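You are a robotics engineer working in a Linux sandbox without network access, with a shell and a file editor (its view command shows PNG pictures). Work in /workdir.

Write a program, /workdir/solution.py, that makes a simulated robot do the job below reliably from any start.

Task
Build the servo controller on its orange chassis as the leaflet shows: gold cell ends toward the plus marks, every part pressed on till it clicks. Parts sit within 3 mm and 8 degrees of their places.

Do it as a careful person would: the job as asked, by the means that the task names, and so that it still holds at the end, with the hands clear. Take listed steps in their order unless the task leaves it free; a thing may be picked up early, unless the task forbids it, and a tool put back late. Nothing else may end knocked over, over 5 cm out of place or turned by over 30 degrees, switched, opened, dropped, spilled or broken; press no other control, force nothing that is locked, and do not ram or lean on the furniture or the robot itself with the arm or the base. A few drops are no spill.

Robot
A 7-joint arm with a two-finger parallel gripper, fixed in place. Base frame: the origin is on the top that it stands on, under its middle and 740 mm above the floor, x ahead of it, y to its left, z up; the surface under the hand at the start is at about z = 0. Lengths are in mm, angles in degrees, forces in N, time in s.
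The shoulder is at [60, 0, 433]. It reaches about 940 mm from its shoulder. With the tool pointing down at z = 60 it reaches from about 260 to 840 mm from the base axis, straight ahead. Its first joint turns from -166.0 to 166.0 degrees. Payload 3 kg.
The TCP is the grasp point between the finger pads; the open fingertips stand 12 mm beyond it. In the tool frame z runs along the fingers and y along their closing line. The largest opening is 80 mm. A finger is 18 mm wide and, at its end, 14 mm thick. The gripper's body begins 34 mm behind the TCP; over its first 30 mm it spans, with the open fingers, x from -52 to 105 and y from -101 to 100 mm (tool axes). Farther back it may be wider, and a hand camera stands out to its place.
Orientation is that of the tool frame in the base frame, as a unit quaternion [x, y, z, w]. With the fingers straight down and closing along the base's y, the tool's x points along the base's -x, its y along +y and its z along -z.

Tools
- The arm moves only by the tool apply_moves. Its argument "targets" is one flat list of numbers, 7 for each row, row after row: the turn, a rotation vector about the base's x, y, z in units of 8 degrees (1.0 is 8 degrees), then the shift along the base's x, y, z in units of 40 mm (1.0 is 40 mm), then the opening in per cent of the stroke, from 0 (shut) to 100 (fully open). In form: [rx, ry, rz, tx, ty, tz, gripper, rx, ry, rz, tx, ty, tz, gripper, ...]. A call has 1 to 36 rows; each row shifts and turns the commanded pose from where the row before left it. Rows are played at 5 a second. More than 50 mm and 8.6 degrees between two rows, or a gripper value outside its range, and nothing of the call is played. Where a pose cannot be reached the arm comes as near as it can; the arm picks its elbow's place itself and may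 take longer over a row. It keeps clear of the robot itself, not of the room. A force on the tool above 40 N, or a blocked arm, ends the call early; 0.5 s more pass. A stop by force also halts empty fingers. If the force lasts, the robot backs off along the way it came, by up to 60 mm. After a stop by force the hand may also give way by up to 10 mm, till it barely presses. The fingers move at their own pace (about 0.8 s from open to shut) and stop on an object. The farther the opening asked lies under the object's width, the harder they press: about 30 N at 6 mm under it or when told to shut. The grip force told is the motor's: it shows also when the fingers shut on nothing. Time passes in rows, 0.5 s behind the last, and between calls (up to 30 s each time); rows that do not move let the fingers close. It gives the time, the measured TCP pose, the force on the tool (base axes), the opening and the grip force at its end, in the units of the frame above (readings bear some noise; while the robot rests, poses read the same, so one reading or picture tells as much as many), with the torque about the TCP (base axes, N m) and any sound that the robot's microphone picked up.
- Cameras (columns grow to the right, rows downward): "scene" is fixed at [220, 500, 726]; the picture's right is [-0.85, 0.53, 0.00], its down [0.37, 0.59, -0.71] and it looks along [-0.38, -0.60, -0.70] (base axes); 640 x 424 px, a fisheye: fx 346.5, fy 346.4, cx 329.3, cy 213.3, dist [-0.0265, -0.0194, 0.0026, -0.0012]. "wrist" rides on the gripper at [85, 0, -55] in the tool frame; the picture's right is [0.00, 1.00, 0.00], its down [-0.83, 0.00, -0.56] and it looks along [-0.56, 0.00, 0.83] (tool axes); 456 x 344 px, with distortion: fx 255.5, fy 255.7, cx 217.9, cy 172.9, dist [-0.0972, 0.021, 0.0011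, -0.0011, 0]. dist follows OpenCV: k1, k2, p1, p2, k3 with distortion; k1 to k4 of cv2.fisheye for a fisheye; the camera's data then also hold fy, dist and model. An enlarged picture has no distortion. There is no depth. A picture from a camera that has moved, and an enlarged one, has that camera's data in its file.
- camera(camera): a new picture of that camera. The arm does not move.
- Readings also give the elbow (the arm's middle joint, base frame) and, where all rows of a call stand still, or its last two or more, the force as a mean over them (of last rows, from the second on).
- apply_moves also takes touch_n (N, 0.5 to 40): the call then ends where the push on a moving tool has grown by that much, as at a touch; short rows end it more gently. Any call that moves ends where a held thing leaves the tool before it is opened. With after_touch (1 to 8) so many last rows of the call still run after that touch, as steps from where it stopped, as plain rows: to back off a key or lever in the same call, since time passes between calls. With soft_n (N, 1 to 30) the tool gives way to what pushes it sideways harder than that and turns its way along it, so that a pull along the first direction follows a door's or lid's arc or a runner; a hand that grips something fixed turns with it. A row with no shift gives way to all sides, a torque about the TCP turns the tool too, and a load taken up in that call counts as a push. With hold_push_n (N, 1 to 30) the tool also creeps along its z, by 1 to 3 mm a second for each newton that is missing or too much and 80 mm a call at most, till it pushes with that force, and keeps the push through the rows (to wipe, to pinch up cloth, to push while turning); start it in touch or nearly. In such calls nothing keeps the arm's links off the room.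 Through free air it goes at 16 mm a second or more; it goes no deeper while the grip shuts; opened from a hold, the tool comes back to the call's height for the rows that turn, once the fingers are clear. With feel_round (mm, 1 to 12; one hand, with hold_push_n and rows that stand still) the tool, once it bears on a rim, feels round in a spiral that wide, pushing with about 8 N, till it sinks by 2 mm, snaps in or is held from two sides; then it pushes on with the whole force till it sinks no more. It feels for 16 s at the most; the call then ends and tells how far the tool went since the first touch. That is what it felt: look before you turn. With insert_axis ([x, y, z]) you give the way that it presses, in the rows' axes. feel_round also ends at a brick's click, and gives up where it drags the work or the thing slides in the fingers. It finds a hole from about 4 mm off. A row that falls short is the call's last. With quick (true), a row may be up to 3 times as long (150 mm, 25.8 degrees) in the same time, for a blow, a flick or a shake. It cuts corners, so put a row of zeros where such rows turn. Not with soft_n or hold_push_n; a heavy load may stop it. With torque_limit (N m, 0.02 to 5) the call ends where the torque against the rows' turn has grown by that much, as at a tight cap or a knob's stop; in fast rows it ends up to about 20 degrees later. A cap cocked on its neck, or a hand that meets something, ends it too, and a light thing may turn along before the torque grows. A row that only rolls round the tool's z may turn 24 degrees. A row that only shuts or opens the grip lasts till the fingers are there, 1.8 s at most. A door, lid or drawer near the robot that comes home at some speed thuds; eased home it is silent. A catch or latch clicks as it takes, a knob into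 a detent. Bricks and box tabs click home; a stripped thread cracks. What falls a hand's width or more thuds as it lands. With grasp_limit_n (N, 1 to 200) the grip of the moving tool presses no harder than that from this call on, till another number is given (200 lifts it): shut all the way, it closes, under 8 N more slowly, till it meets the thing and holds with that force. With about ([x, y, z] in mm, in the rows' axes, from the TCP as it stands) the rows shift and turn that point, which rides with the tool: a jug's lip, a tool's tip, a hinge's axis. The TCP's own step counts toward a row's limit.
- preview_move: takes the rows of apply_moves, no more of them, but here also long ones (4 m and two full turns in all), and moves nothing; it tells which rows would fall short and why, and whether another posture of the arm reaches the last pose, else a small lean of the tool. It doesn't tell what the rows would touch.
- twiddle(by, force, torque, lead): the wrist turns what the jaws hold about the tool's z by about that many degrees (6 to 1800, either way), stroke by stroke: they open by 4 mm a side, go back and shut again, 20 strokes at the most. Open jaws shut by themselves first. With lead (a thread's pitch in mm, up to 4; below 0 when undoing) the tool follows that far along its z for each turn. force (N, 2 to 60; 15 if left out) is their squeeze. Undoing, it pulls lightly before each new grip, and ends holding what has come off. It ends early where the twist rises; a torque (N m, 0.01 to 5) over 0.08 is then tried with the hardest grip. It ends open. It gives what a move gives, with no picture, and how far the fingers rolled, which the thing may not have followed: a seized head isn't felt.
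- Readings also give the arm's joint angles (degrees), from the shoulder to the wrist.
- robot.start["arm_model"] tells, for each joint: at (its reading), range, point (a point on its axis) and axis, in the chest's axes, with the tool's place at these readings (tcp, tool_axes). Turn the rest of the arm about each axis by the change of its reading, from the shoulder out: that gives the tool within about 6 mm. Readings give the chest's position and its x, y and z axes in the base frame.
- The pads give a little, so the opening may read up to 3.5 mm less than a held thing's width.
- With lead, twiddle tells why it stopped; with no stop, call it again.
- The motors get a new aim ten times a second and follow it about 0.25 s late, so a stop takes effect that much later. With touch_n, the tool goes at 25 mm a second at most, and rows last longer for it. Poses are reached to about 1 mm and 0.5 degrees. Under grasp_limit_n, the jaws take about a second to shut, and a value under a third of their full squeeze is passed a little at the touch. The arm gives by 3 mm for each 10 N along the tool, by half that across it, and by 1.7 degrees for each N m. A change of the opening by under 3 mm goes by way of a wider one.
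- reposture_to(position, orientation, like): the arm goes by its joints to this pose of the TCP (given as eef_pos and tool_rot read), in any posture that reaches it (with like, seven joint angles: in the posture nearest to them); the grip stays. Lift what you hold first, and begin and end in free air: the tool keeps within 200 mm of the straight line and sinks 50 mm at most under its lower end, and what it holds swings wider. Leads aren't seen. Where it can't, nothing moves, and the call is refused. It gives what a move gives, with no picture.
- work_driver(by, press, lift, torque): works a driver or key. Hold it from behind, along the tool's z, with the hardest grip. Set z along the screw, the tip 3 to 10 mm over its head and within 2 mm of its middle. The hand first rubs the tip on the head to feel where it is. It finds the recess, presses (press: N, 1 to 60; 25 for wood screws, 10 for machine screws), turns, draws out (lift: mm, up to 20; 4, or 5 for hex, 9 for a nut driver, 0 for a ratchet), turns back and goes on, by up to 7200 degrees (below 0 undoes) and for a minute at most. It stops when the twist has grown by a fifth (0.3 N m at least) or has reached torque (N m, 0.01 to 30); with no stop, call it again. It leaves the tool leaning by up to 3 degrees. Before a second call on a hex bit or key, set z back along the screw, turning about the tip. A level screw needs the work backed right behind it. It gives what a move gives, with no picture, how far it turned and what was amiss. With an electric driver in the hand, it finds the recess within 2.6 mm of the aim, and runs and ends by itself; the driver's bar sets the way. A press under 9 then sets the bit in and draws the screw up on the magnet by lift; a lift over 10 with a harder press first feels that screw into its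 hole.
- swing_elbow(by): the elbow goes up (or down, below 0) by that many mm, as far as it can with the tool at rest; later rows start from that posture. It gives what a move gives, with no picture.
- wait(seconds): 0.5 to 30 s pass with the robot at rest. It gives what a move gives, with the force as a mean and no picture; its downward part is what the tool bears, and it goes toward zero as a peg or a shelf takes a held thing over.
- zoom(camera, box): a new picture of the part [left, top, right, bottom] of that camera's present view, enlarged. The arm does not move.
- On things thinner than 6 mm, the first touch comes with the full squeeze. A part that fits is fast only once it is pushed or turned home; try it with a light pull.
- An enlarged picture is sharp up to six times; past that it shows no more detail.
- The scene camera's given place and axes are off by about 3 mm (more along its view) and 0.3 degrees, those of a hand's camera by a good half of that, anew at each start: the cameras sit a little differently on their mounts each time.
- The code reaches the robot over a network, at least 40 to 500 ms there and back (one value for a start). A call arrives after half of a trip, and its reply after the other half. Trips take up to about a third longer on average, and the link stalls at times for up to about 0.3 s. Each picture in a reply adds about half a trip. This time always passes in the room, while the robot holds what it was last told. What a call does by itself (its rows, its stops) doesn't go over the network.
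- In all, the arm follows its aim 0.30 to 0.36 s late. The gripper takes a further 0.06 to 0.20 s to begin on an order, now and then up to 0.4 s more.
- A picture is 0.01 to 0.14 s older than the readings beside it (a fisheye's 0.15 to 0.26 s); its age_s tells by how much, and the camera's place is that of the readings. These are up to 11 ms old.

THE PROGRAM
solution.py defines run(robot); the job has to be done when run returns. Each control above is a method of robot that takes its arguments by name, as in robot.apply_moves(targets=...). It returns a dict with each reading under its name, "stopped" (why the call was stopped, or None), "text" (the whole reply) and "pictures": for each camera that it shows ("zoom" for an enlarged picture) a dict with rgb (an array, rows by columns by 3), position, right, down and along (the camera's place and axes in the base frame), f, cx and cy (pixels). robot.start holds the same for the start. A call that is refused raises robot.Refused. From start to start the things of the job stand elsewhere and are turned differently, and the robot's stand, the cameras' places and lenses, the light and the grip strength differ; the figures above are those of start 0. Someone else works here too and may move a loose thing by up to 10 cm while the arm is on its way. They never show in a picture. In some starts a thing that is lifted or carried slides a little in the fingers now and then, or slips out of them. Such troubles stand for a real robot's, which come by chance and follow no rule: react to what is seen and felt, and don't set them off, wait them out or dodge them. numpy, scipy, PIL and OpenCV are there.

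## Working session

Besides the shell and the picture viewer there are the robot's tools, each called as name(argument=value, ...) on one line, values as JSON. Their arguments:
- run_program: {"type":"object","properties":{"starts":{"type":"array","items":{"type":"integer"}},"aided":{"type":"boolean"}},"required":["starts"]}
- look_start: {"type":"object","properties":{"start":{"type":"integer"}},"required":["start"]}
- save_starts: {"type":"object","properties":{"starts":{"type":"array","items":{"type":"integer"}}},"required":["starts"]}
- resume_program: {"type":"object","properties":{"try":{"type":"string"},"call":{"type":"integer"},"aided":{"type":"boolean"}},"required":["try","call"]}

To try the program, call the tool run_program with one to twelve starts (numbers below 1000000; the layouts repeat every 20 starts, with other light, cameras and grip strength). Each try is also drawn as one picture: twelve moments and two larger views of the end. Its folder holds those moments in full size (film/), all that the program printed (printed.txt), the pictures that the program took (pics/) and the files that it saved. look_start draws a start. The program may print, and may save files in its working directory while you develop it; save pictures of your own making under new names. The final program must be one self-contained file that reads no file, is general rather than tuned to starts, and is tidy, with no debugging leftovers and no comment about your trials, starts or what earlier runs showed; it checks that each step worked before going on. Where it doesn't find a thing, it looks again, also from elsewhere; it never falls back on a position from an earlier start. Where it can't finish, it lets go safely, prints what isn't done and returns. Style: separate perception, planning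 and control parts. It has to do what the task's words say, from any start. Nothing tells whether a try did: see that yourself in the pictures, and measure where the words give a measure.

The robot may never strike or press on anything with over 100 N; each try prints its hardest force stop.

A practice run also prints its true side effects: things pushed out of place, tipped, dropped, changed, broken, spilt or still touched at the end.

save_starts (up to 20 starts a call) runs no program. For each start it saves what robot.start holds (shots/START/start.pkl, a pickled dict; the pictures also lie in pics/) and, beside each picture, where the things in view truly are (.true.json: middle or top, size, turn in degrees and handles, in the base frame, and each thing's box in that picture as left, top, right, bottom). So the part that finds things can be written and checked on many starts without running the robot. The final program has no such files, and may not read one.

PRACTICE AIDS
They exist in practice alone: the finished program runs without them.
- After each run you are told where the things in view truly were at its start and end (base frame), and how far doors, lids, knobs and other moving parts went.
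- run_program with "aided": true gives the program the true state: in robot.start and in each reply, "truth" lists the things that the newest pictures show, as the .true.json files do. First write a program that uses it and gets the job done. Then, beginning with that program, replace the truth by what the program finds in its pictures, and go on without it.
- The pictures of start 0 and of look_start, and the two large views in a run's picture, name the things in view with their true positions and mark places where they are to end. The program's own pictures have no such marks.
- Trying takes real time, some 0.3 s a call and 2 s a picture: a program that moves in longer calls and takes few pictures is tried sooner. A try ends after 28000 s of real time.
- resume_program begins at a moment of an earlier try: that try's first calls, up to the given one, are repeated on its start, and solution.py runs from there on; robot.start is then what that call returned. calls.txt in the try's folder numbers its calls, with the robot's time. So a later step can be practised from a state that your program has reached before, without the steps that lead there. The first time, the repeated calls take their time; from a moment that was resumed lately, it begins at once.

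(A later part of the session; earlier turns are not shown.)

```bash
cd /workdir; cat src/g_job.py
```

```text
# ======================================================================================
# Control: the job
# ======================================================================================

BEARINGS = (0, -40, -80, 40, 80)
LINE_UP = 18.0
TRIES = 8
FEELERS = 24
PUSH = 14.0


class Scout:
    """Moves the camera about to learn where things are."""

    def __init__(self, arm, bench):
        self.arm, self.bench = arm, bench

    def look_from(self, options, target, room):
        """A picture from the best of the (cost, tool pose) options, or None if the arm gets to none of them."""
        try:
            self.arm.travel(plan_look(options, target, room, self.arm.posture), room)
        except Trouble as trouble:
            print(f'Could not look at {np.round(target[:2])}: {trouble}')
            return None
        return self.arm.look()

    def look_at(self, target, distance, yaw=None, lean=22):
        """A picture of the target from above, with the hand leaning by about this much, and turned by the yaw if given."""
        yaws = [(0, y) for y in range(0, 360, 30)] if yaw is None else [(abs(y), yaw + y) for y in (0, 20, -20, 40, -40)]
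        return self.look_from([(cost + abs(pitch - lean), aimed_at(target, distance, y, pitch))
                               for cost, y in yaws for pitch in (0, 22, 40)], target, self.bench.room())

    def overlook(self, bearing, radius, room):
        """A picture of the bench in this direction, from high up."""
        target = carry(pose((60, 0, 0), bearing), (radius, 0, 0))
        return self.look_from([(abs(turn) / 3 + (30 - pitch), aimed_at(target, 520, bearing + turn, pitch))
                               for turn in (0, 30, -30, 60, -60) for pitch in (30, 20, 8)], target, room)

    def survey(self):
        """Sweep over the bench, keeping above everything and over wood that has been seen, and find the chassis."""
        bench, best = self.bench, (LIKELY, None)
        self.arm.move(shifted(self.arm.aim, z=max(330 - self.arm.aim[2, 3], 0)))
        bench.views.append(self.arm.look())
        for offset, radius in ((0, 340), (15, 420), (-15, 260)):
            for bearing in BEARINGS:
                bench.map_out()
                view = self.overlook(bearing + offset, radius, bench.room() + Boxes.spanning((-900, 1200, -1200, 1200, 0, 275)))
                if view is not None:
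                    bench.views.append(view)
                    for spot in blobs(view, CHASSIS) if best[0] < 0.75 else []:
                        best = max(best, locate(view, CHASSIS, spot), key=lambda fit: fit[0])
            if best[1] is not None:
                bench.chassis = best[1]
                bench.map_out()
                bench.find_leaflet()
                bench.map_out()
                return
        raise Trouble('the chassis was not found')

    def measure_chassis(self):
        """Look at the chassis from all round, for its exact place, the camera's mount and the plus marks."""
        bench, views = self.bench, []
        for turn in range(0, 360, 45):
            distance, lean = (150, 0) if turn % 90 else (260, 40)
            views += filter(None, [self.look_at(carry(bench.chassis, (0, -10, PLATE_TOP)), distance, heading(bench.chassis) + turn, lean)])
        if len(views) < 4:
            raise Trouble('the chassis could not be seen from enough sides')
        bench.chassis, self.arm.mount = calibrate(CHASSIS, bench.chassis, views, self.arm.mount)
        log('chassis', bench.chassis[:3, 3], heading(bench.chassis), (self.arm.mount - TOOL_TO_CAMERA)[:3, 3], turn_between(TOOL_TO_CAMERA, self.arm.mount), len(views), [round(likeness(v, CHASSIS, bench.chassis), 2) for v in views])  # DEV
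        if np.median([likeness(view, CHASSIS, bench.chassis) for view in views]) < LIKELY:
            raise Trouble('the chassis does not look as it should')
        for cell in (part for part in bench.parts if part.shape is CELL):
            if plus_end(views, bench.chassis, cell.seat[0, 3]) < 0:
                cell.seat = cell.seat @ pose(yaw=180)

    def search_for(self, parts):
        bench = self.bench
        return Search(parts, bench.assembly(fine=True), OWN_BODY + bench.leaflet + bench.walls + bench.loose())

    def scan(self, search):
        """Enlarge each patch of the last picture that may be one of the parts searched for."""
        zooms = []
        for shape, spot in search.leads(self.arm.wide):
            span = max(0.7 * shape.size.max(), 30)
            view = next((view for at, size, view in zooms if size == span and norm((at - spot)[:2]) < 0.35 * span), None)
            if view is None:
                view = self.arm.zoom(spot + CUBE * (span, span, 10))
                zooms.append((spot, span, view))
            search.judge(view, shape, spot)

    def take_stock(self):
        """Find the loose parts and the cell rest."""
        bench, rest = self.bench, Part('cell rest', CELL_REST)
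        search = self.search_for(bench.parts + [rest])
        for bearing in (0, -35, -70, 35, 70):
            view = self.overlook(bearing, 330, bench.room())
            if view is not None:
                bench.views.append(view)
                self.scan(search)
        for thing, sighting in search.best(LIKELY):
            thing.place = sighting.place
            log('found', thing.name, round(sighting.score, 2), thing.place[:2, 3], round(heading(thing.place)), truth(thing, thing.place))  # DEV
        if rest.place is not None:
            bench.cell_rest = CELL_REST.boxes.at(rest.place)
        bench.map_out()
        keep_map(bench)  # DEV

    def dump(self):  # DEV
        self.arm.move(opening=80, rests=3); self.arm.look(); log('TRUTH', self.arm.tool[:3, 3], [(t['name'], t['centre'], t['tilt'], t['foot_top_z']) for t in (W[0].truth or []) if t['tilt'] > 5 or t['foot_top_z'][0] > 1])  # DEV
  # DEV
    def seek(self, parts):
        """Find parts anew: round where they were last, then all over the bench, and at whatever looks a bit like them."""
        bench, search = self.bench, self.search_for(parts)

        def looks():
            for near in (part.last_seen * (1, 1, 0) for part in parts if part.last_seen is not None):
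                yield self.look_at(near, 330)
                yield self.look_at(near, 400, heading(self.arm.tool) + 270)
            for radius in (520, 260):
                for bearing in (-90, -45, 0, 45, 90):
                    yield self.overlook(bearing + CHANCE.uniform(-15, 15), radius + CHANCE.uniform(-50, 50), bench.room())
                for hint in sorted((s for s in search.sightings if s.score < GOOD), key=lambda sighting: -sighting.score)[:4]:
                    yield self.look_at(hint.place[:3, 3], 220 + hint.shape.size.max() / 2)

        for _ in filter(None, looks()):
            self.scan(search)
            log('  seek', [p.name for p in parts], [(round(s.score, 2), s.place[:3, 3]) for s in search.sightings])  # DEV
            if len(list(search.best(GOOD))) == len(parts):
                break
        for part, sighting in search.best(LIKELY):
            bench.note(part, sighting.place)
        bench.map_out()


@dataclass
class Hold:
    """A part in the fingers, with the pose that it rested in, the tool's pose in the part's frame, and the opening."""
    part: Part
    rest: np.ndarray
    grasp: np.ndarray
    width: float

    @property
    def load(self):
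        return self.part.shape.bounds.at(inv(self.grasp))


class Fitter:
    """Takes the parts and presses them on."""

    def __init__(self, arm, bench, scout):
        self.arm, self.bench, self.scout, self.hold = arm, bench, scout, None

    def fit(self, part):
        """Get one part on, trying again after a mishap."""
        for attempt in range(TRIES):
            try:
                if attempt:
                    self.recover()
                lost = [other for other in self.bench.parts if other.place is None]
                if lost:
                    self.scout.seek(lost)
                if part.place is None:
                    raise Trouble('it was not found')
                grips = seating_grasps(part, self.bench, self.arm.posture)
                if not grips:
                    raise Trouble('the hand cannot get to its seat')
                picks = plan_pick(part, part.place, grips, self.bench, self.arm.posture)
                if not picks:
                    self.fetch(part)
                elif self.take(part, picks):
                    return self.seat(part)
            except Trouble as trouble:
                print(f'Trouble with the {part.name}: {trouble}.')
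        raise Trouble(f'the {part.name} would not go on')

    def retire(self):
        """End with empty fingers, well above the work."""
        arm = self.arm
        try:
            self.recover()
        except Trouble:
            if self.hold:
                arm.move(shifted(arm.aim, z=-arm.aim[2, 3]), step=10, touch_n=3)
                arm.move(opening=arm.width + RELEASE, rests=2)
        arm.move(shifted(arm.aim, z=max(180 - arm.aim[2, 3], 0)), step=12)

    def recover(self):
        """Rise clear of the work, and set down what the fingers still hold."""
        arm = self.arm
        arm.move(rests=4)
        if self.hold and arm.width < self.hold.width - 4:
            print(f'The {self.hold.part.name} has slipped out of the fingers.')
            self.hold.part.last_seen, self.hold = arm.tool[:3, 3], None
            self.scout.dump()  # DEV
        arm.move(shifted(arm.aim, z=max(120 - arm.aim[2, 3], 0)), step=12)
        if self.hold:
            self.park()

    def close_in(self, part, strokes):
        """Come down over the part, looking twice; returns the tool's poses down to the grip, or None if the part has moved."""
        arm, bench, planned = self.arm, self.bench, part.place
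        stroke = arm.travel(strokes, bench.room())
        arm.go(stroke.poses[0], stroke.opening)
        views = [arm.study(part.shape, planned, 12)]
        score, place = locate(views[0], part.shape, carry(planned, part.shape.middle), [planned])
        log(' hover', round(score, 2), round(stroke.cost), round(stroke.opening), arm.posture.round(), truth(part, planned))  # DEV
        if score < 0.5:
            print(f'The {part.name} is not where it was.')
            return bench.note(part, None)
        bench.note(part, nearest_alike(part.shape, place, planned))
        if apart(part.place, planned) > 8 or norm(turn_between(planned, part.place)) > 12:
            return None
        run = inv(planned) @ stroke.poses
        arm.go(part.place @ run[2], touch_n=6)
        views.append(arm.study(part.shape, part.place))
        place = refine(part.shape, part.place, views, (2, 1.5, 1, 0.6), (0, 1, 2, 5))
        log('  z', (place - part.place)[:3, 3], round(likeness(views[1], part.shape, place), 2))  # DEV
        place = refine(part.shape, bench.settled(part.shape, place), views, (1.5, 1, 0.6))
        if likeness(views[1], part.shape, place) < 0.5:
            arm.go(stroke.poses[0])
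            return None
        part.place = nearest_alike(part.shape, place, planned)
        return part.place @ run

    def take(self, part, strokes):
        """Go down to the part, grip it and lift it; tells whether it was still there to be taken."""
        arm, poses = self.arm, self.close_in(part, strokes)
        if poses is None:
            return False
        opening = arm.opening
        if not (arm.move(poses[-2], touch_n=6) and arm.move(poses[-1], step=3, touch_n=4)):
            arm.move(poses[-2])
            arm.move(poses[0])
            raise Trouble('the fingers met something')
        arm.move(opening=0, rests=3, grasp_limit_n=6)
        arm.move(rests=3, grasp_limit_n=200)
        part.place = squeezed(part.shape, part.place, arm.tool)[0]
        view = arm.study(part.shape, part.place)
        place = refine(part.shape, part.place, [view], (1.5, 1, 0.6), (0, 1))
        if likeness(view, part.shape, place) < 0.5:
            turned = locate(view, part.shape, carry(part.place, part.shape.middle), [part.place])
            place = max((likeness(view, part.shape, place) + 0.1, place), turned, key=lambda fit: fit[0])[1]
            place = nearest_alike(part.shape, place, part.place)
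        log('  shut', arm.width, (arm.tool - arm.aim)[:3, 3], (place - part.place)[:3, 3], turn_between(part.place, place), round(likeness(view, part.shape, place), 2), truth(part, place, arm.tool), 'in tool', (inv(view.tool) @ place)[:3, 3], round(heading(inv(view.tool) @ place), 1))  # DEV
        if arm.width < 0.6 * part.shape.size.min() and arm.width < part.width - 4:
            arm.move(opening=opening, rests=2)
            arm.move(poses[-2])
            arm.move(poses[0])
            raise Trouble('the fingers shut on nothing')
        self.hold = Hold(part, place, inv(place) @ view.tool, arm.width)
        self.bench.note(part, None)
        arm.go(poses[-2], step=6)
        arm.go(poses[0])
        return True

    def check_hold(self):
        if self.arm.width < self.hold.width - 4:
            raise Trouble('the fingers have shut')

    def park(self, keep_off=Boxes()):
        """Set the held part down on a free spot."""
        arm, hold = self.arm, self.hold
        grips = seating_grasps(hold.part, self.bench, arm.posture)
        strokes, _ = plan_parking(hold.part, hold.grasp, hold.rest, grips, self.bench, arm.posture, keep_off)
        stroke = arm.travel(strokes, self.bench.room(), hold.load)
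        log(' park at', stroke.target[:2, 3], 'lean', round(np.degrees(np.arccos(-0.99999 * stroke.poses[-1][2, 2]))))  # DEV
        self.check_hold()
        if arm.move(stroke.poses[-2], touch_n=3):
            arm.move(shifted(stroke.poses[-1], z=-3), step=1.5, touch_n=2.5)
        self.let_go(12)
        self.bench.note(hold.part, stroke.target)
        arm.go(shifted(arm.aim, z=12))
        arm.go(stroke.poses[0])

    def let_go(self, by):
        self.check_hold()
        self.hold = None
        self.arm.move(opening=self.arm.width + by, rests=2)

    def fetch(self, part, keep_off=Boxes(), depth=2):
        """Move a part that cannot be taken for its seat as it lies to a spot where it can; or first one that is in its way."""
        picks = plan_fetch(part, self.bench, self.arm.posture, keep_off)
        if not picks and not depth:
            raise Trouble('there is no room to take it')
        if not picks:
            other, needed = in_the_way(part, self.bench, self.arm.posture)
            print(f'The {other.name} is in the way of the {part.name}.')
            self.fetch(other, keep_off + needed, depth - 1)
        elif self.take(part, picks):
            self.park(keep_off)

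    def seat(self, part):
        """Lower the held part into its seat, let go of it there, and press it on."""
        arm, bench, hold = self.arm, self.bench, self.hold
        centred = hold.grasp @ pose((0, carry(inv(hold.grasp), part.tip)[1], 0))
        stroke = arm.travel(plan_seating(part, centred, part.drop + 0.5, bench, arm.posture), bench.room(), hold.load)
        log(' seat', round(stroke.cost), arm.posture.round(), 'centred by', (inv(hold.grasp) @ centred)[:3, 3])  # DEV
        goal = stroke.target @ centred
        arm.go(shifted(goal, z=LINE_UP), touch_n=4)
        self.find_way_in(part, goal)
        self.let_go(RELEASE + 1)
        bench.note(part, stroke.target)
        arm.go(shifted(arm.aim, z=20), step=7)
        arm.go(shifted(goal, z=HOVER))
        self.press_on(part)

    def find_way_in(self, part, goal):
        """Lower the held part till it is just over its seat; where it stands on a rim, lift it a little and try beside that."""
        arm, hole = self.arm, Hole()
        for _ in range(FEELERS):
            if arm.ease_down(goal[2, 3] + part.drop, part.drag):
                log('  in   ', (inv(goal) @ arm.tool)[:3, 3], arm.force @ goal[:3, :3])  # DEV
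                return
            log('  touch', (inv(goal) @ arm.tool)[:3, 3], arm.force @ goal[:3, :3])  # DEV
            self.check_hold()
            hole.missed((arm.tool - goal)[:2, 3], arm.force[:2])
            above = arm.tool[2, 3] - goal[2, 3] + 2
            arm.go(shifted(arm.aim, z=goal[2, 3] + above - arm.aim[2, 3]))
            arm.go(shifted(goal, *hole.likeliest(), above), rests=2)
        raise Trouble('it found no way in')

    def press_on(self, part):
        """Press a part that lies in its seat till it clicks; if another was heard to pop off, press those on again too."""
        arm, fitted = self.arm, [other for other in self.bench.parts if other.fitted]
        for other in [part] + fitted[::-1] * (arm.pops > 0):
            if arm.clicks <= arm.pops:
                self.press(other)
        if arm.clicks <= arm.pops:
            raise Trouble('it did not click')
        part.fitted, arm.clicks, arm.pops = True, 0, 0

    def press(self, part):
        """Press on a part with the shut fingertips."""
        arm, strokes = self.arm, plan_press(part, self.bench, self.arm.posture)
        if not strokes:
            return
        arm.go(opening=0)
        stroke = arm.travel(strokes, self.bench.room())
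        arm.go(shifted(stroke.poses[-1], z=14), touch_n=4)
        arm.move(shifted(stroke.poses[-1], z=4), step=1, rests=2, touch_n=2)
        arm.ease_down(stroke.poses[-1][2, 3] - 3, PUSH)
        log('  press', part.name, (arm.tool - stroke.poses[-1])[:3, 3], arm.force, arm.clicks)  # DEV
        arm.go(stroke.poses[0])


def run(robot):
    robot = Watched(robot)  # DEV
    arm = Arm(robot)
    bench = Bench(arm.tool[:2, 3], robot.start['pictures']['scene']['position'])
    arm, bench = resumed(robot, arm, bench)  # DEV
    scout = Scout(arm, bench)
    fitter = Fitter(arm, bench, scout)
    try:
        if bench.chassis is None: scout.survey(); scout.measure_chassis(); scout.take_stock()  # DEV
        scout.survey()  # FINAL
        scout.measure_chassis()  # FINAL
        scout.take_stock()  # FINAL
        for part in bench.parts:
            if part.fitted: continue  # DEV
            checkpoint(part, arm, bench)  # DEV
            fitter.fit(part)
    except (Trouble, robot.Refused) as trouble:
        print(f'Giving up: {trouble}.')
    fitter.retire()
    left = [part.name for part in bench.parts if not part.fitted]
    print(f'Not fitted: {", ".join(left)}.' if left else 'The servo controller is built.')
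```

```bash
cd /workdir; cat src/c_vision.py src/c_search.py
```

```text
# ======================================================================================
# Perception: pictures, and matching shapes to them
# ======================================================================================

# Coloured classes as (direction, tolerance, least strength) in the plane of log(red / green), log(blue / green).
HUES = {ORANGE: (-42, 22, 0.62), RED: (-4, 19, 0.5), PURPLE: (58, 24, 0.3), BLUE: (132, 28, 0.3),
        GREEN: (-146, 30, 0.22), YELLOW: (-80, 16, 0.75)}
WOOD_CHROMA = np.array([0.19, -0.32])
LEVEL_MOVES, ALL_MOVES = (0, 1, 5), (0, 1, 2, 3, 4, 5)


def chroma(rgb):
    """Per pixel, log(red / green), log(blue / green) and the brightness."""
    level = cv2.GaussianBlur(np.asarray(rgb, np.float32), (0, 0), 0.6) + 6
    return np.log(level[..., 0] / level[..., 1]), np.log(level[..., 2] / level[..., 1]), level.max(-1)


class WhiteBalance:
    """Learns the camera's colour cast from the deepest common shade of the bench's wood; glare makes the wood paler."""
    CASTS = np.linspace(-0.17, 0.17, 35)

    def __init__(self):
        self.counts = np.zeros((len(self.CASTS) - 1,) * 2)

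    def learn(self, rgb):
        a, b, value = chroma(rgb)
        self.counts += np.histogram2d(a[value > 70] - WOOD_CHROMA[0], b[value > 70] - WOOD_CHROMA[1], self.CASTS)[0]

    @property
    def cast(self):
        counts = cv2.GaussianBlur(self.counts, (0, 0), 1.2)
        merit = counts * (counts > 0.1 * counts.max()) * np.exp(-self.CASTS[1:] / 0.04)
        return self.CASTS[list(np.unravel_index(merit.argmax(), merit.shape))] + 0.005


def colour_classes(rgb, cast):
    a, b, value = chroma(rgb)
    a, b = a - cast[0], b - cast[1]
    strength, direction = np.hypot(a, b), np.degrees(np.arctan2(b, a))
    woodiness = (a * WOOD_CHROMA[0] + b * WOOD_CHROMA[1]) / (WOOD_CHROMA @ WOOD_CHROMA)
    wood = (woodiness > 0.53) & (woodiness < 1.8) & (abs(direction + 58) < 17)
    usual = np.median(value[wood]) if wood.mean() > 0.03 else 140.0
    classes = np.where(wood & (value > 0.3 * usual), WOOD, 0)
    for colour, (hue, tolerance, least) in HUES.items():
        classes |= colour * ((abs((direction - hue + 180) % 360 - 180) < tolerance) & (strength > least) & (value > 0.22 * usual))
    neutral = strength < 0.24
    classes |= DARK * ((neutral & (value < 0.66 * usual)) | ((strength < 0.6) & (value < 0.36 * usual)))
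    classes |= LIGHT * (neutral & (value > 0.56 * usual) & ~wood)
    return np.where(classes > 0, classes, MUDDY)


class View:
    """A picture of the hand's camera, taken with the tool at this pose and the camera at this pose in the tool's frame."""

    def __init__(self, picture, tool, mount, opening, cast):
        self.rgb, self.tool, self.camera = np.asarray(picture['rgb']), tool, tool @ mount
        self.height, self.width = self.rgb.shape[:2]
        self.focal = np.array([picture['f'], picture.get('fy', picture['f'])])
        self.centre = np.array([picture['cx'], picture['cy']]) - 0.5
        self.distortion = np.array(picture.get('dist', np.zeros(5)), float)
        self.classes = colour_classes(self.rgb, cast)
        self.blurs = {}
        self.clear = ~self.covered(fingers(opening).at(tool), 1.0)

    def covered(self, boxes, slack):
        """The pixels that these boxes, grown by the slack, cover."""
        mask = np.zeros((self.height, self.width), np.uint8)
        for frame, half in zip(boxes.frames, boxes.halves):
            pixels = self.project(carry(frame, CUBE * (half + slack)))
            cv2.fillConvexPoly(mask, cv2.convexHull(np.clip(pixels, -2e4, 2e4).astype(np.int32)), 1)
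        return mask > 0

    def distort(self, xy):
        k1, k2, p1, p2, k3 = self.distortion
        x, y, r2 = xy[..., 0], xy[..., 1], np.minimum(dot(xy, xy), 2.0)
        tangential = np.stack([2 * p1 * x * y + p2 * (r2 + 2 * x * x), p1 * (r2 + 2 * y * y) + 2 * p2 * x * y], -1)
        return xy * (1 + r2 * (k1 + r2 * (k2 + r2 * k3)))[..., None] + tangential

    def project(self, points, camera=None):
        local = carry(inv(self.camera if camera is None else camera), points)
        return self.distort(np.clip(local[..., :2] / np.maximum(local[..., 2:], 1.0), -30, 30)) * self.focal + self.centre

    def on_level(self, pixels, z):
        """Where the rays of these pixels meet the level z."""
        xy = seen = (np.asarray(pixels, float) - self.centre) / self.focal
        for _ in range(8):
            xy = xy + seen - self.distort(xy)
        rays = np.concatenate([xy, np.ones_like(xy[..., :1])], -1) @ self.camera[:3, :3].T
        return self.camera[:3, 3] + rays * (z - self.camera[2, 3]) / np.minimum(rays[..., 2:], -0.05)

    def pixels_per_mm(self, point):
        return self.focal[0] / max(carry(inv(self.camera), point)[2], 1.0)

    def shows(self, pixels, border=1):
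        inside = ((pixels >= border) & (pixels <= np.array([self.width, self.height]) - 1 - border)).all(-1)
        return inside & self.lookup(self.clear, pixels)

    def lookup(self, image, pixels):
        return image[np.clip(np.rint(pixels[..., 1]), 0, self.height - 1).astype(int),
                     np.clip(np.rint(pixels[..., 0]), 0, self.width - 1).astype(int)]

    def profiles(self, pixels, blur):
        """The picture's colours at these pixels, blurred, on a scale that suits dark and bright places alike."""
        if blur not in self.blurs:
            self.blurs[blur] = cv2.GaussianBlur(np.sqrt(self.rgb.astype(np.float32) + 8), (0, 0), blur)
        at = [pixels[..., 1], pixels[..., 0]]
        return np.stack([map_coordinates(self.blurs[blur][..., k], at, order=1, mode='nearest') for k in range(3)], -1)

    def eye(self, T):
        return carry(inv(T), self.camera[:3, 3])


@dataclass
class EdgeMatch:
    """Edge samples of a shape, and the edges of one picture that were found across them."""
    view: View
    rows: np.ndarray
    targets: np.ndarray
    normals: np.ndarray
    weights: np.ndarray

    def misses(self, T, camera=None):
        return dot(self.view.project(carry(T, self.rows[:, :3]), camera) - self.targets, self.normals)


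def match_edges(view, shape, T, reach):
    """Look across each visible edge, up to reach mm either way, for the picture's sharpest change."""
    scale = view.pixels_per_mm(carry(T, shape.middle))
    rows = shape.edges(view.eye(T), details=reach < 1.7 and scale > 1.2)
    rows = rows[view.shows(view.project(carry(T, rows[:, :3])), 3)]
    pixels = view.project(carry(T, rows[:, :3]))
    normals = unit(view.project(carry(T, rows[:, :3] + rows[:, 3:6])) - pixels) @ [[0, 1], [-1, 0]]
    span = max(reach * scale, 2.0)
    step = max(span / 14, 0.5)
    offsets = np.arange(-np.ceil(span / step) - 1, np.ceil(span / step) + 1.5) * step
    blur = 0.7 if step < 0.9 else 1.5 if step < 2 else 3.0
    colours = view.profiles(pixels[:, None] + offsets[:, None] * normals[:, None], blur)
    change = norm(colours[:, 2:] - colours[:, :-2], axis=-1) / (2 * step) * max(blur, 1.0)
    peak = (change[:, 1:-1] >= change[:, 2:]) & (change[:, 1:-1] >= change[:, :-2])
    merit = peak * np.minimum(change[:, 1:-1], 0.7 + 0.3 * change[:, 1:-1]) * np.exp(-(offsets[2:-2] / span) ** 2)
    best, each = merit.argmax(1) + 1, np.arange(len(rows))
    before, at, after = (change[each, best + k] for k in (-1, 0, 1))
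    found = offsets[best + 1] + step * np.clip(0.5 * (after - before) / np.maximum(2 * at - before - after, 1e-6), -1, 1)
    weights = np.clip((at - 0.1) / 0.5, 0, 1) * (merit.max(1, initial=0) > 0)
    return EdgeMatch(view, rows, pixels + found[:, None] * normals, normals, weights)


def robust_solve(misses, weights, spread, stiffness):
    """The parameters that make misses(parameters) small, with outliers played down; stiffness holds them near 0."""
    x = np.zeros(len(stiffness))
    now = misses(x)
    slopes = np.stack([(misses(step) - now) / 0.01 for step in 0.01 * np.eye(len(x))], -1)
    for widen in (4, 2, 1.4, 1, 1, 1):
        w = weights / (1 + ((now + slopes @ x) / (spread * widen)) ** 2) ** 2
        x = -np.linalg.solve((slopes.T * w) @ slopes + np.diag(stiffness), (slopes.T * w) @ now)
    return x


def moved_by(T, shape, moves, amounts, axes):
    """T after small moves about the shape's middle; moves 0 to 2 shift along these axes, 3 to 5 turn round them."""
    step, pivot = np.zeros(6), pose(carry(T, shape.middle))
    step[list(moves)], pivot[:3, :3] = amounts, axes
    return pivot @ twist(step) @ inv(pivot) @ T


def refine(shape, T, views, reaches, moves=LEVEL_MOVES, axes=np.eye(3)):
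    """Move a shape until its edges lie on those of the pictures."""
    for reach in reaches:
        matches = [match_edges(view, shape, T, reach) for view in views]
        spread = np.concatenate([np.full(len(m.rows), max(0.3 * reach * m.view.pixels_per_mm(carry(T, shape.middle)), 0.7))
                                 for m in matches])
        amounts = robust_solve(lambda x: np.concatenate([m.misses(moved_by(T, shape, moves, x, axes)) for m in matches]),
                               np.concatenate([m.weights for m in matches]), spread, np.full(len(moves), 0.5))
        T = moved_by(T, shape, moves, amounts, axes)
    return T


def calibrate(shape, T, views, mount):
    """The pose of a fixed shape and the camera's pose on the hand, from pictures taken from all round, near and far."""
    for reach in (10, 8, 6, 5, 4, 3, 1.6, 1.2, 0.8, 0.6):
        matches = [match_edges(view, shape, T, reach) for view in views]
        moves = (0, 1, 2, 5)

        def misses(x):
            moved = moved_by(T, shape, moves, x[6:], np.eye(3))
            return np.concatenate([m.misses(moved, m.view.camera @ twist(x[:6])) for m in matches])

        x = robust_solve(misses, np.concatenate([m.weights for m in matches]), max(0.6 * reach, 0.6), np.full(10, 0.5))
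        T, mount = moved_by(T, shape, moves, x[6:], np.eye(3)), mount @ twist(x[:6])
        for view in views:
            view.camera = view.tool @ mount
    return T, mount


# ======================================================================================
# Perception: finding things
# ======================================================================================

SURE, GOOD, LIKELY = 0.78, 0.68, 0.6


def blobs(view, shape, colour=None, but=Boxes()):
    """The places where the picture has a patch, of the shape's colour or the given one, about as large as the shape."""
    patches = ((view.classes & (colour or shape.colour)) > 0) & view.clear & ~view.covered(but, 2.0)
    joint = max(int(min(shape.size) * view.focal[0] / view.camera[2, 3] / 2), 1) if shape is DRIVER else 1
    patches = cv2.morphologyEx(patches.astype(np.uint8), cv2.MORPH_CLOSE, np.ones((joint, joint)))
    _, _, stats, centres = cv2.connectedComponentsWithStats(patches)
    spots = view.on_level(centres[1:], shape.middle[2])
    areas = stats[1:, cv2.CC_STAT_AREA] / np.array([view.pixels_per_mm(spot) ** 2 for spot in spots])
    shares = areas / np.prod(np.sort(shape.size)[1:])
    return spots[(shares > (0.04 if shape is DRIVER else 0.15)) & (shares < 4) & (stats[1:, cv2.CC_STAT_AREA] >= 5)]


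def on_wood(view, shape, spot):
    """Whether the picture shows the bench's wood round a shape at this spot."""
    rings = np.array([disc(spot, shape.size.max() / 2 + gap) for gap in (14, 30)]).reshape(-1, 2)
    pixels = view.project(np.c_[rings, np.zeros(len(rings))])
    return ((view.lookup(view.classes, pixels) & WOOD) > 0)[view.shows(pixels)].sum() >= 7


def colour_match(view, shape, T, shifts=np.zeros((1, 3)), most=1000):
    """For each shift of T, from 0 to 1: the faces have their colours, and the shape's own colour ends at its outline."""
    points, colours, squareness = shape.faces(view.eye(T))
    centre = carry(T, shape.middle)
    weights, agreement = np.zeros(len(shifts)), np.zeros(len(shifts))
    for colour in np.unique(colours):
        group = np.nonzero(colours == colour)[0]
        weight, group = squareness[group].sum() ** 0.4, group[:most]
        pixels = view.project(carry(T, points[group]) + shifts[:, None])
        shown = view.shows(pixels) * squareness[group] * weight / squareness[group].sum()
        weights += shown.sum(1)
        agreement += (shown * ((view.lookup(view.classes, pixels) & colour) > 0)).sum(1)
    around = outline(view, shape, T, 2 + 0.02 * shape.size.max() * view.pixels_per_mm(centre))
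    around = around + (view.project(centre + shifts) - view.project(centre))[:, None]
    shown = view.shows(around)
    spill = (shown & ((view.lookup(view.classes, around) & shape.colour) > 0)).sum(1) / np.maximum(shown.sum(1), 1)
    in_sight = view.shows(view.project(carry(T, points[:30]) + shifts[:, None])).mean(1)
    return agreement / np.maximum(weights, 1e-6) * (1 - 0.6 * spill) * np.minimum(2 * in_sight, 1)


def outline(view, shape, T, gap):
    """Pixels all round the shape's picture, gap pixels outside it."""
    hull = cv2.convexHull(view.project(carry(T, shape.corners)).astype(np.float32))[:, 0]
    sides = np.roll(hull, -1, 0) - hull
    ends = np.cumsum(norm(sides, axis=1))
    along = (np.arange(40) + 0.5) / 40 * ends[-1]
    side = np.searchsorted(ends, along)
    way = unit(sides[side])
    return hull[side] + sides[side] - way * (ends[side] - along)[:, None] + gap * way @ [[0, -1], [1, 0]]


def edge_match(view, shape, T):
    """The share of the shape's edges that the picture shows in their place."""
    match = match_edges(view, shape, T, 1.5)
    tolerance = max(0.45 * view.pixels_per_mm(carry(T, shape.middle)), 0.8)
    return float((np.minimum(2 * match.weights, 1) * np.exp(-(match.misses(T) / tolerance) ** 4)).sum() / max(len(match.rows), 20))


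def likeness(view, shape, T):
    """From 0 to 1, how well the picture shows the shape at T."""
    return float(np.sqrt(colour_match(view, shape, T)[0] * edge_match(view, shape, T)))


def best_shifts(view, shape, T, yaws, step, count):
    """For each turn of T about the upright, the shift on a grid that suits the colours best, as (score, pose); best first."""
    shifts = step * np.array([(x, y, 0) for x in range(-count, count + 1) for y in range(-count, count + 1)])
    shifts = shifts[norm(shifts, axis=1).argsort()]
    guesses = []
    for yaw in yaws:
        turned = moved_by(T, shape, (5,), (yaw,), np.eye(3))
        scores = colour_match(view, shape, turned, shifts, 40 if count > 3 else 200)
        guesses.append((scores.max(), shifted(turned, *shifts[scores.argmax()])))
    return sorted(guesses, key=lambda guess: -guess[0])


def locate(view, shape, spot, rests=(pose(),)):
    """The likeness and the pose of the shape's best fit near a spot, resting in one of the given ways."""
    step, guesses = shape.size.max() / 16, []
    for rest in rests:
        period = shape.period if abs(rest[2, 2]) > 0.9 else 360
        T = shifted(rest, *(spot - carry(rest, shape.middle))[:2])
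        guesses += best_shifts(view, shape, T, np.arange(0, max(period, 1), 12), step, 4)
    guesses.sort(key=lambda guess: -guess[0])
    tried, best = [], (0.0, None)
    for score, T in guesses:
        if len(tried) == 3 + len(rests) or score < max(0.75 * guesses[0][0], 0.3):
            break
        if all(norm(turn_between(T, other)) > 30 for other in tried):
            tried.append(T)
            for finer in (2, 5):
                T = best_shifts(view, shape, T, np.array([0, -6, 6, -12, 12]) / finer, step / finer, 2)[0][1]
            T = refine(shape, T, [view], (3, 2, 1.5, 1.2, 0.8, 0.6))
            best = max(best, (likeness(view, shape, T), T), key=lambda fit: fit[0])
    return best


@dataclass(eq=False)
class Sighting:
    score: float
    shape: Shape
    place: np.ndarray

    def clashes(self, other):
        """Whether both cannot be true, as one lies within the other. A cell may lie on its rest."""
        return ({self.shape, other.shape} != {CELL, CELL_REST} and apart(self.place, other.place) < 250
                and self.shape.bounds.gap(self.place, other.shape.bounds.at(other.place))[0] < -5)


class Search:
    """Collects, picture by picture, sightings of some parts among things that are known."""

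    def __init__(self, parts, assembly, known):
        self.parts, self.assembly, self.known, self.sightings, self.tried = parts, assembly, known, [], []

    def leads(self, view):
        """(shape, spot) for each patch of a wide picture that deserves a closer look."""
        for shape in sorted({part.shape for part in self.parts}, key=lambda shape: -shape.size.prod()):
            for spot in [*blobs(view, shape, but=self.assembly), *blobs(view, shape, ~WOOD, self.assembly)]:
                sure = [s for s in self.sightings if s.score > (LIKELY if s.shape.size.max() > 100 else SURE)]
                taken = sum((s.shape.bounds.at(s.place) for s in sure if {s.shape, shape} != {CELL, CELL_REST}), self.known)
                if (sum(s.shape is shape and s.score > SURE for s in sure) < sum(part.shape is shape for part in self.parts)
                        and norm(spot - SHOULDER) < 950 and on_wood(view, shape, spot)
                        and not taken.hide(spot, view.camera[:3, 3], -2)[0]
                        and not any(tried is shape and norm(spot - at) < 0.4 * shape.size.max() and (seen is view or score < 0.4)
                                    for tried, at, seen, score in self.tried)):
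                    self.tried.append([shape, spot, view, 0.0])
                    yield shape, spot

    def judge(self, view, shape, spot):
        """Follow up the last lead in an enlarged picture."""
        patches = [at for at in blobs(view, shape, but=self.assembly) if norm(at - spot) < 0.7 * shape.size.max()]
        score, place = locate(view, shape, np.mean(patches, axis=0)) if patches else (0.0, None)
        self.tried[-1][3] = score
        if score > 0.4:
            new = Sighting(score, shape, place)
            if not any(old.score >= score and old.clashes(new) for old in self.sightings):
                self.sightings = [old for old in self.sightings if not old.clashes(new)] + [new]

    def best(self, least):
        """Pairs of a part and the best sighting of its shape that scores at least this much."""
        left = sorted((s for s in self.sightings if s.score >= least), key=lambda sighting: -sighting.score)
        for part in self.parts:
            sighting = next((s for s in left if s.shape is part.shape), None)
            if sighting is not None:
                left.remove(sighting)
                yield part, sighting


def plus_end(views, chassis, holder_x):
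    """1 or -1: the way along the chassis's x in which the white plus mark lies from the middle of a cell holder."""
    patch = np.array([(x, y, PLATE_TOP) for x in range(-5, 6) for y in range(-4, 5)])
    paleness = {1: [], -1: []}
    for view, end in itertools.product(views, paleness):
        pixels = view.project(carry(chassis, patch + (holder_x + end * PLUS_X, PLUS_Y, 0)))
        if view.shows(pixels).all():
            green = view.lookup(view.rgb[..., 1], pixels)
            paleness[end].append(np.percentile(green, 92) - np.percentile(green, 45))
    log('plus', {k: np.round(v) for k, v in paleness.items()})  # DEV
    return max(paleness, key=lambda end: np.median(paleness[end] or 0))
```

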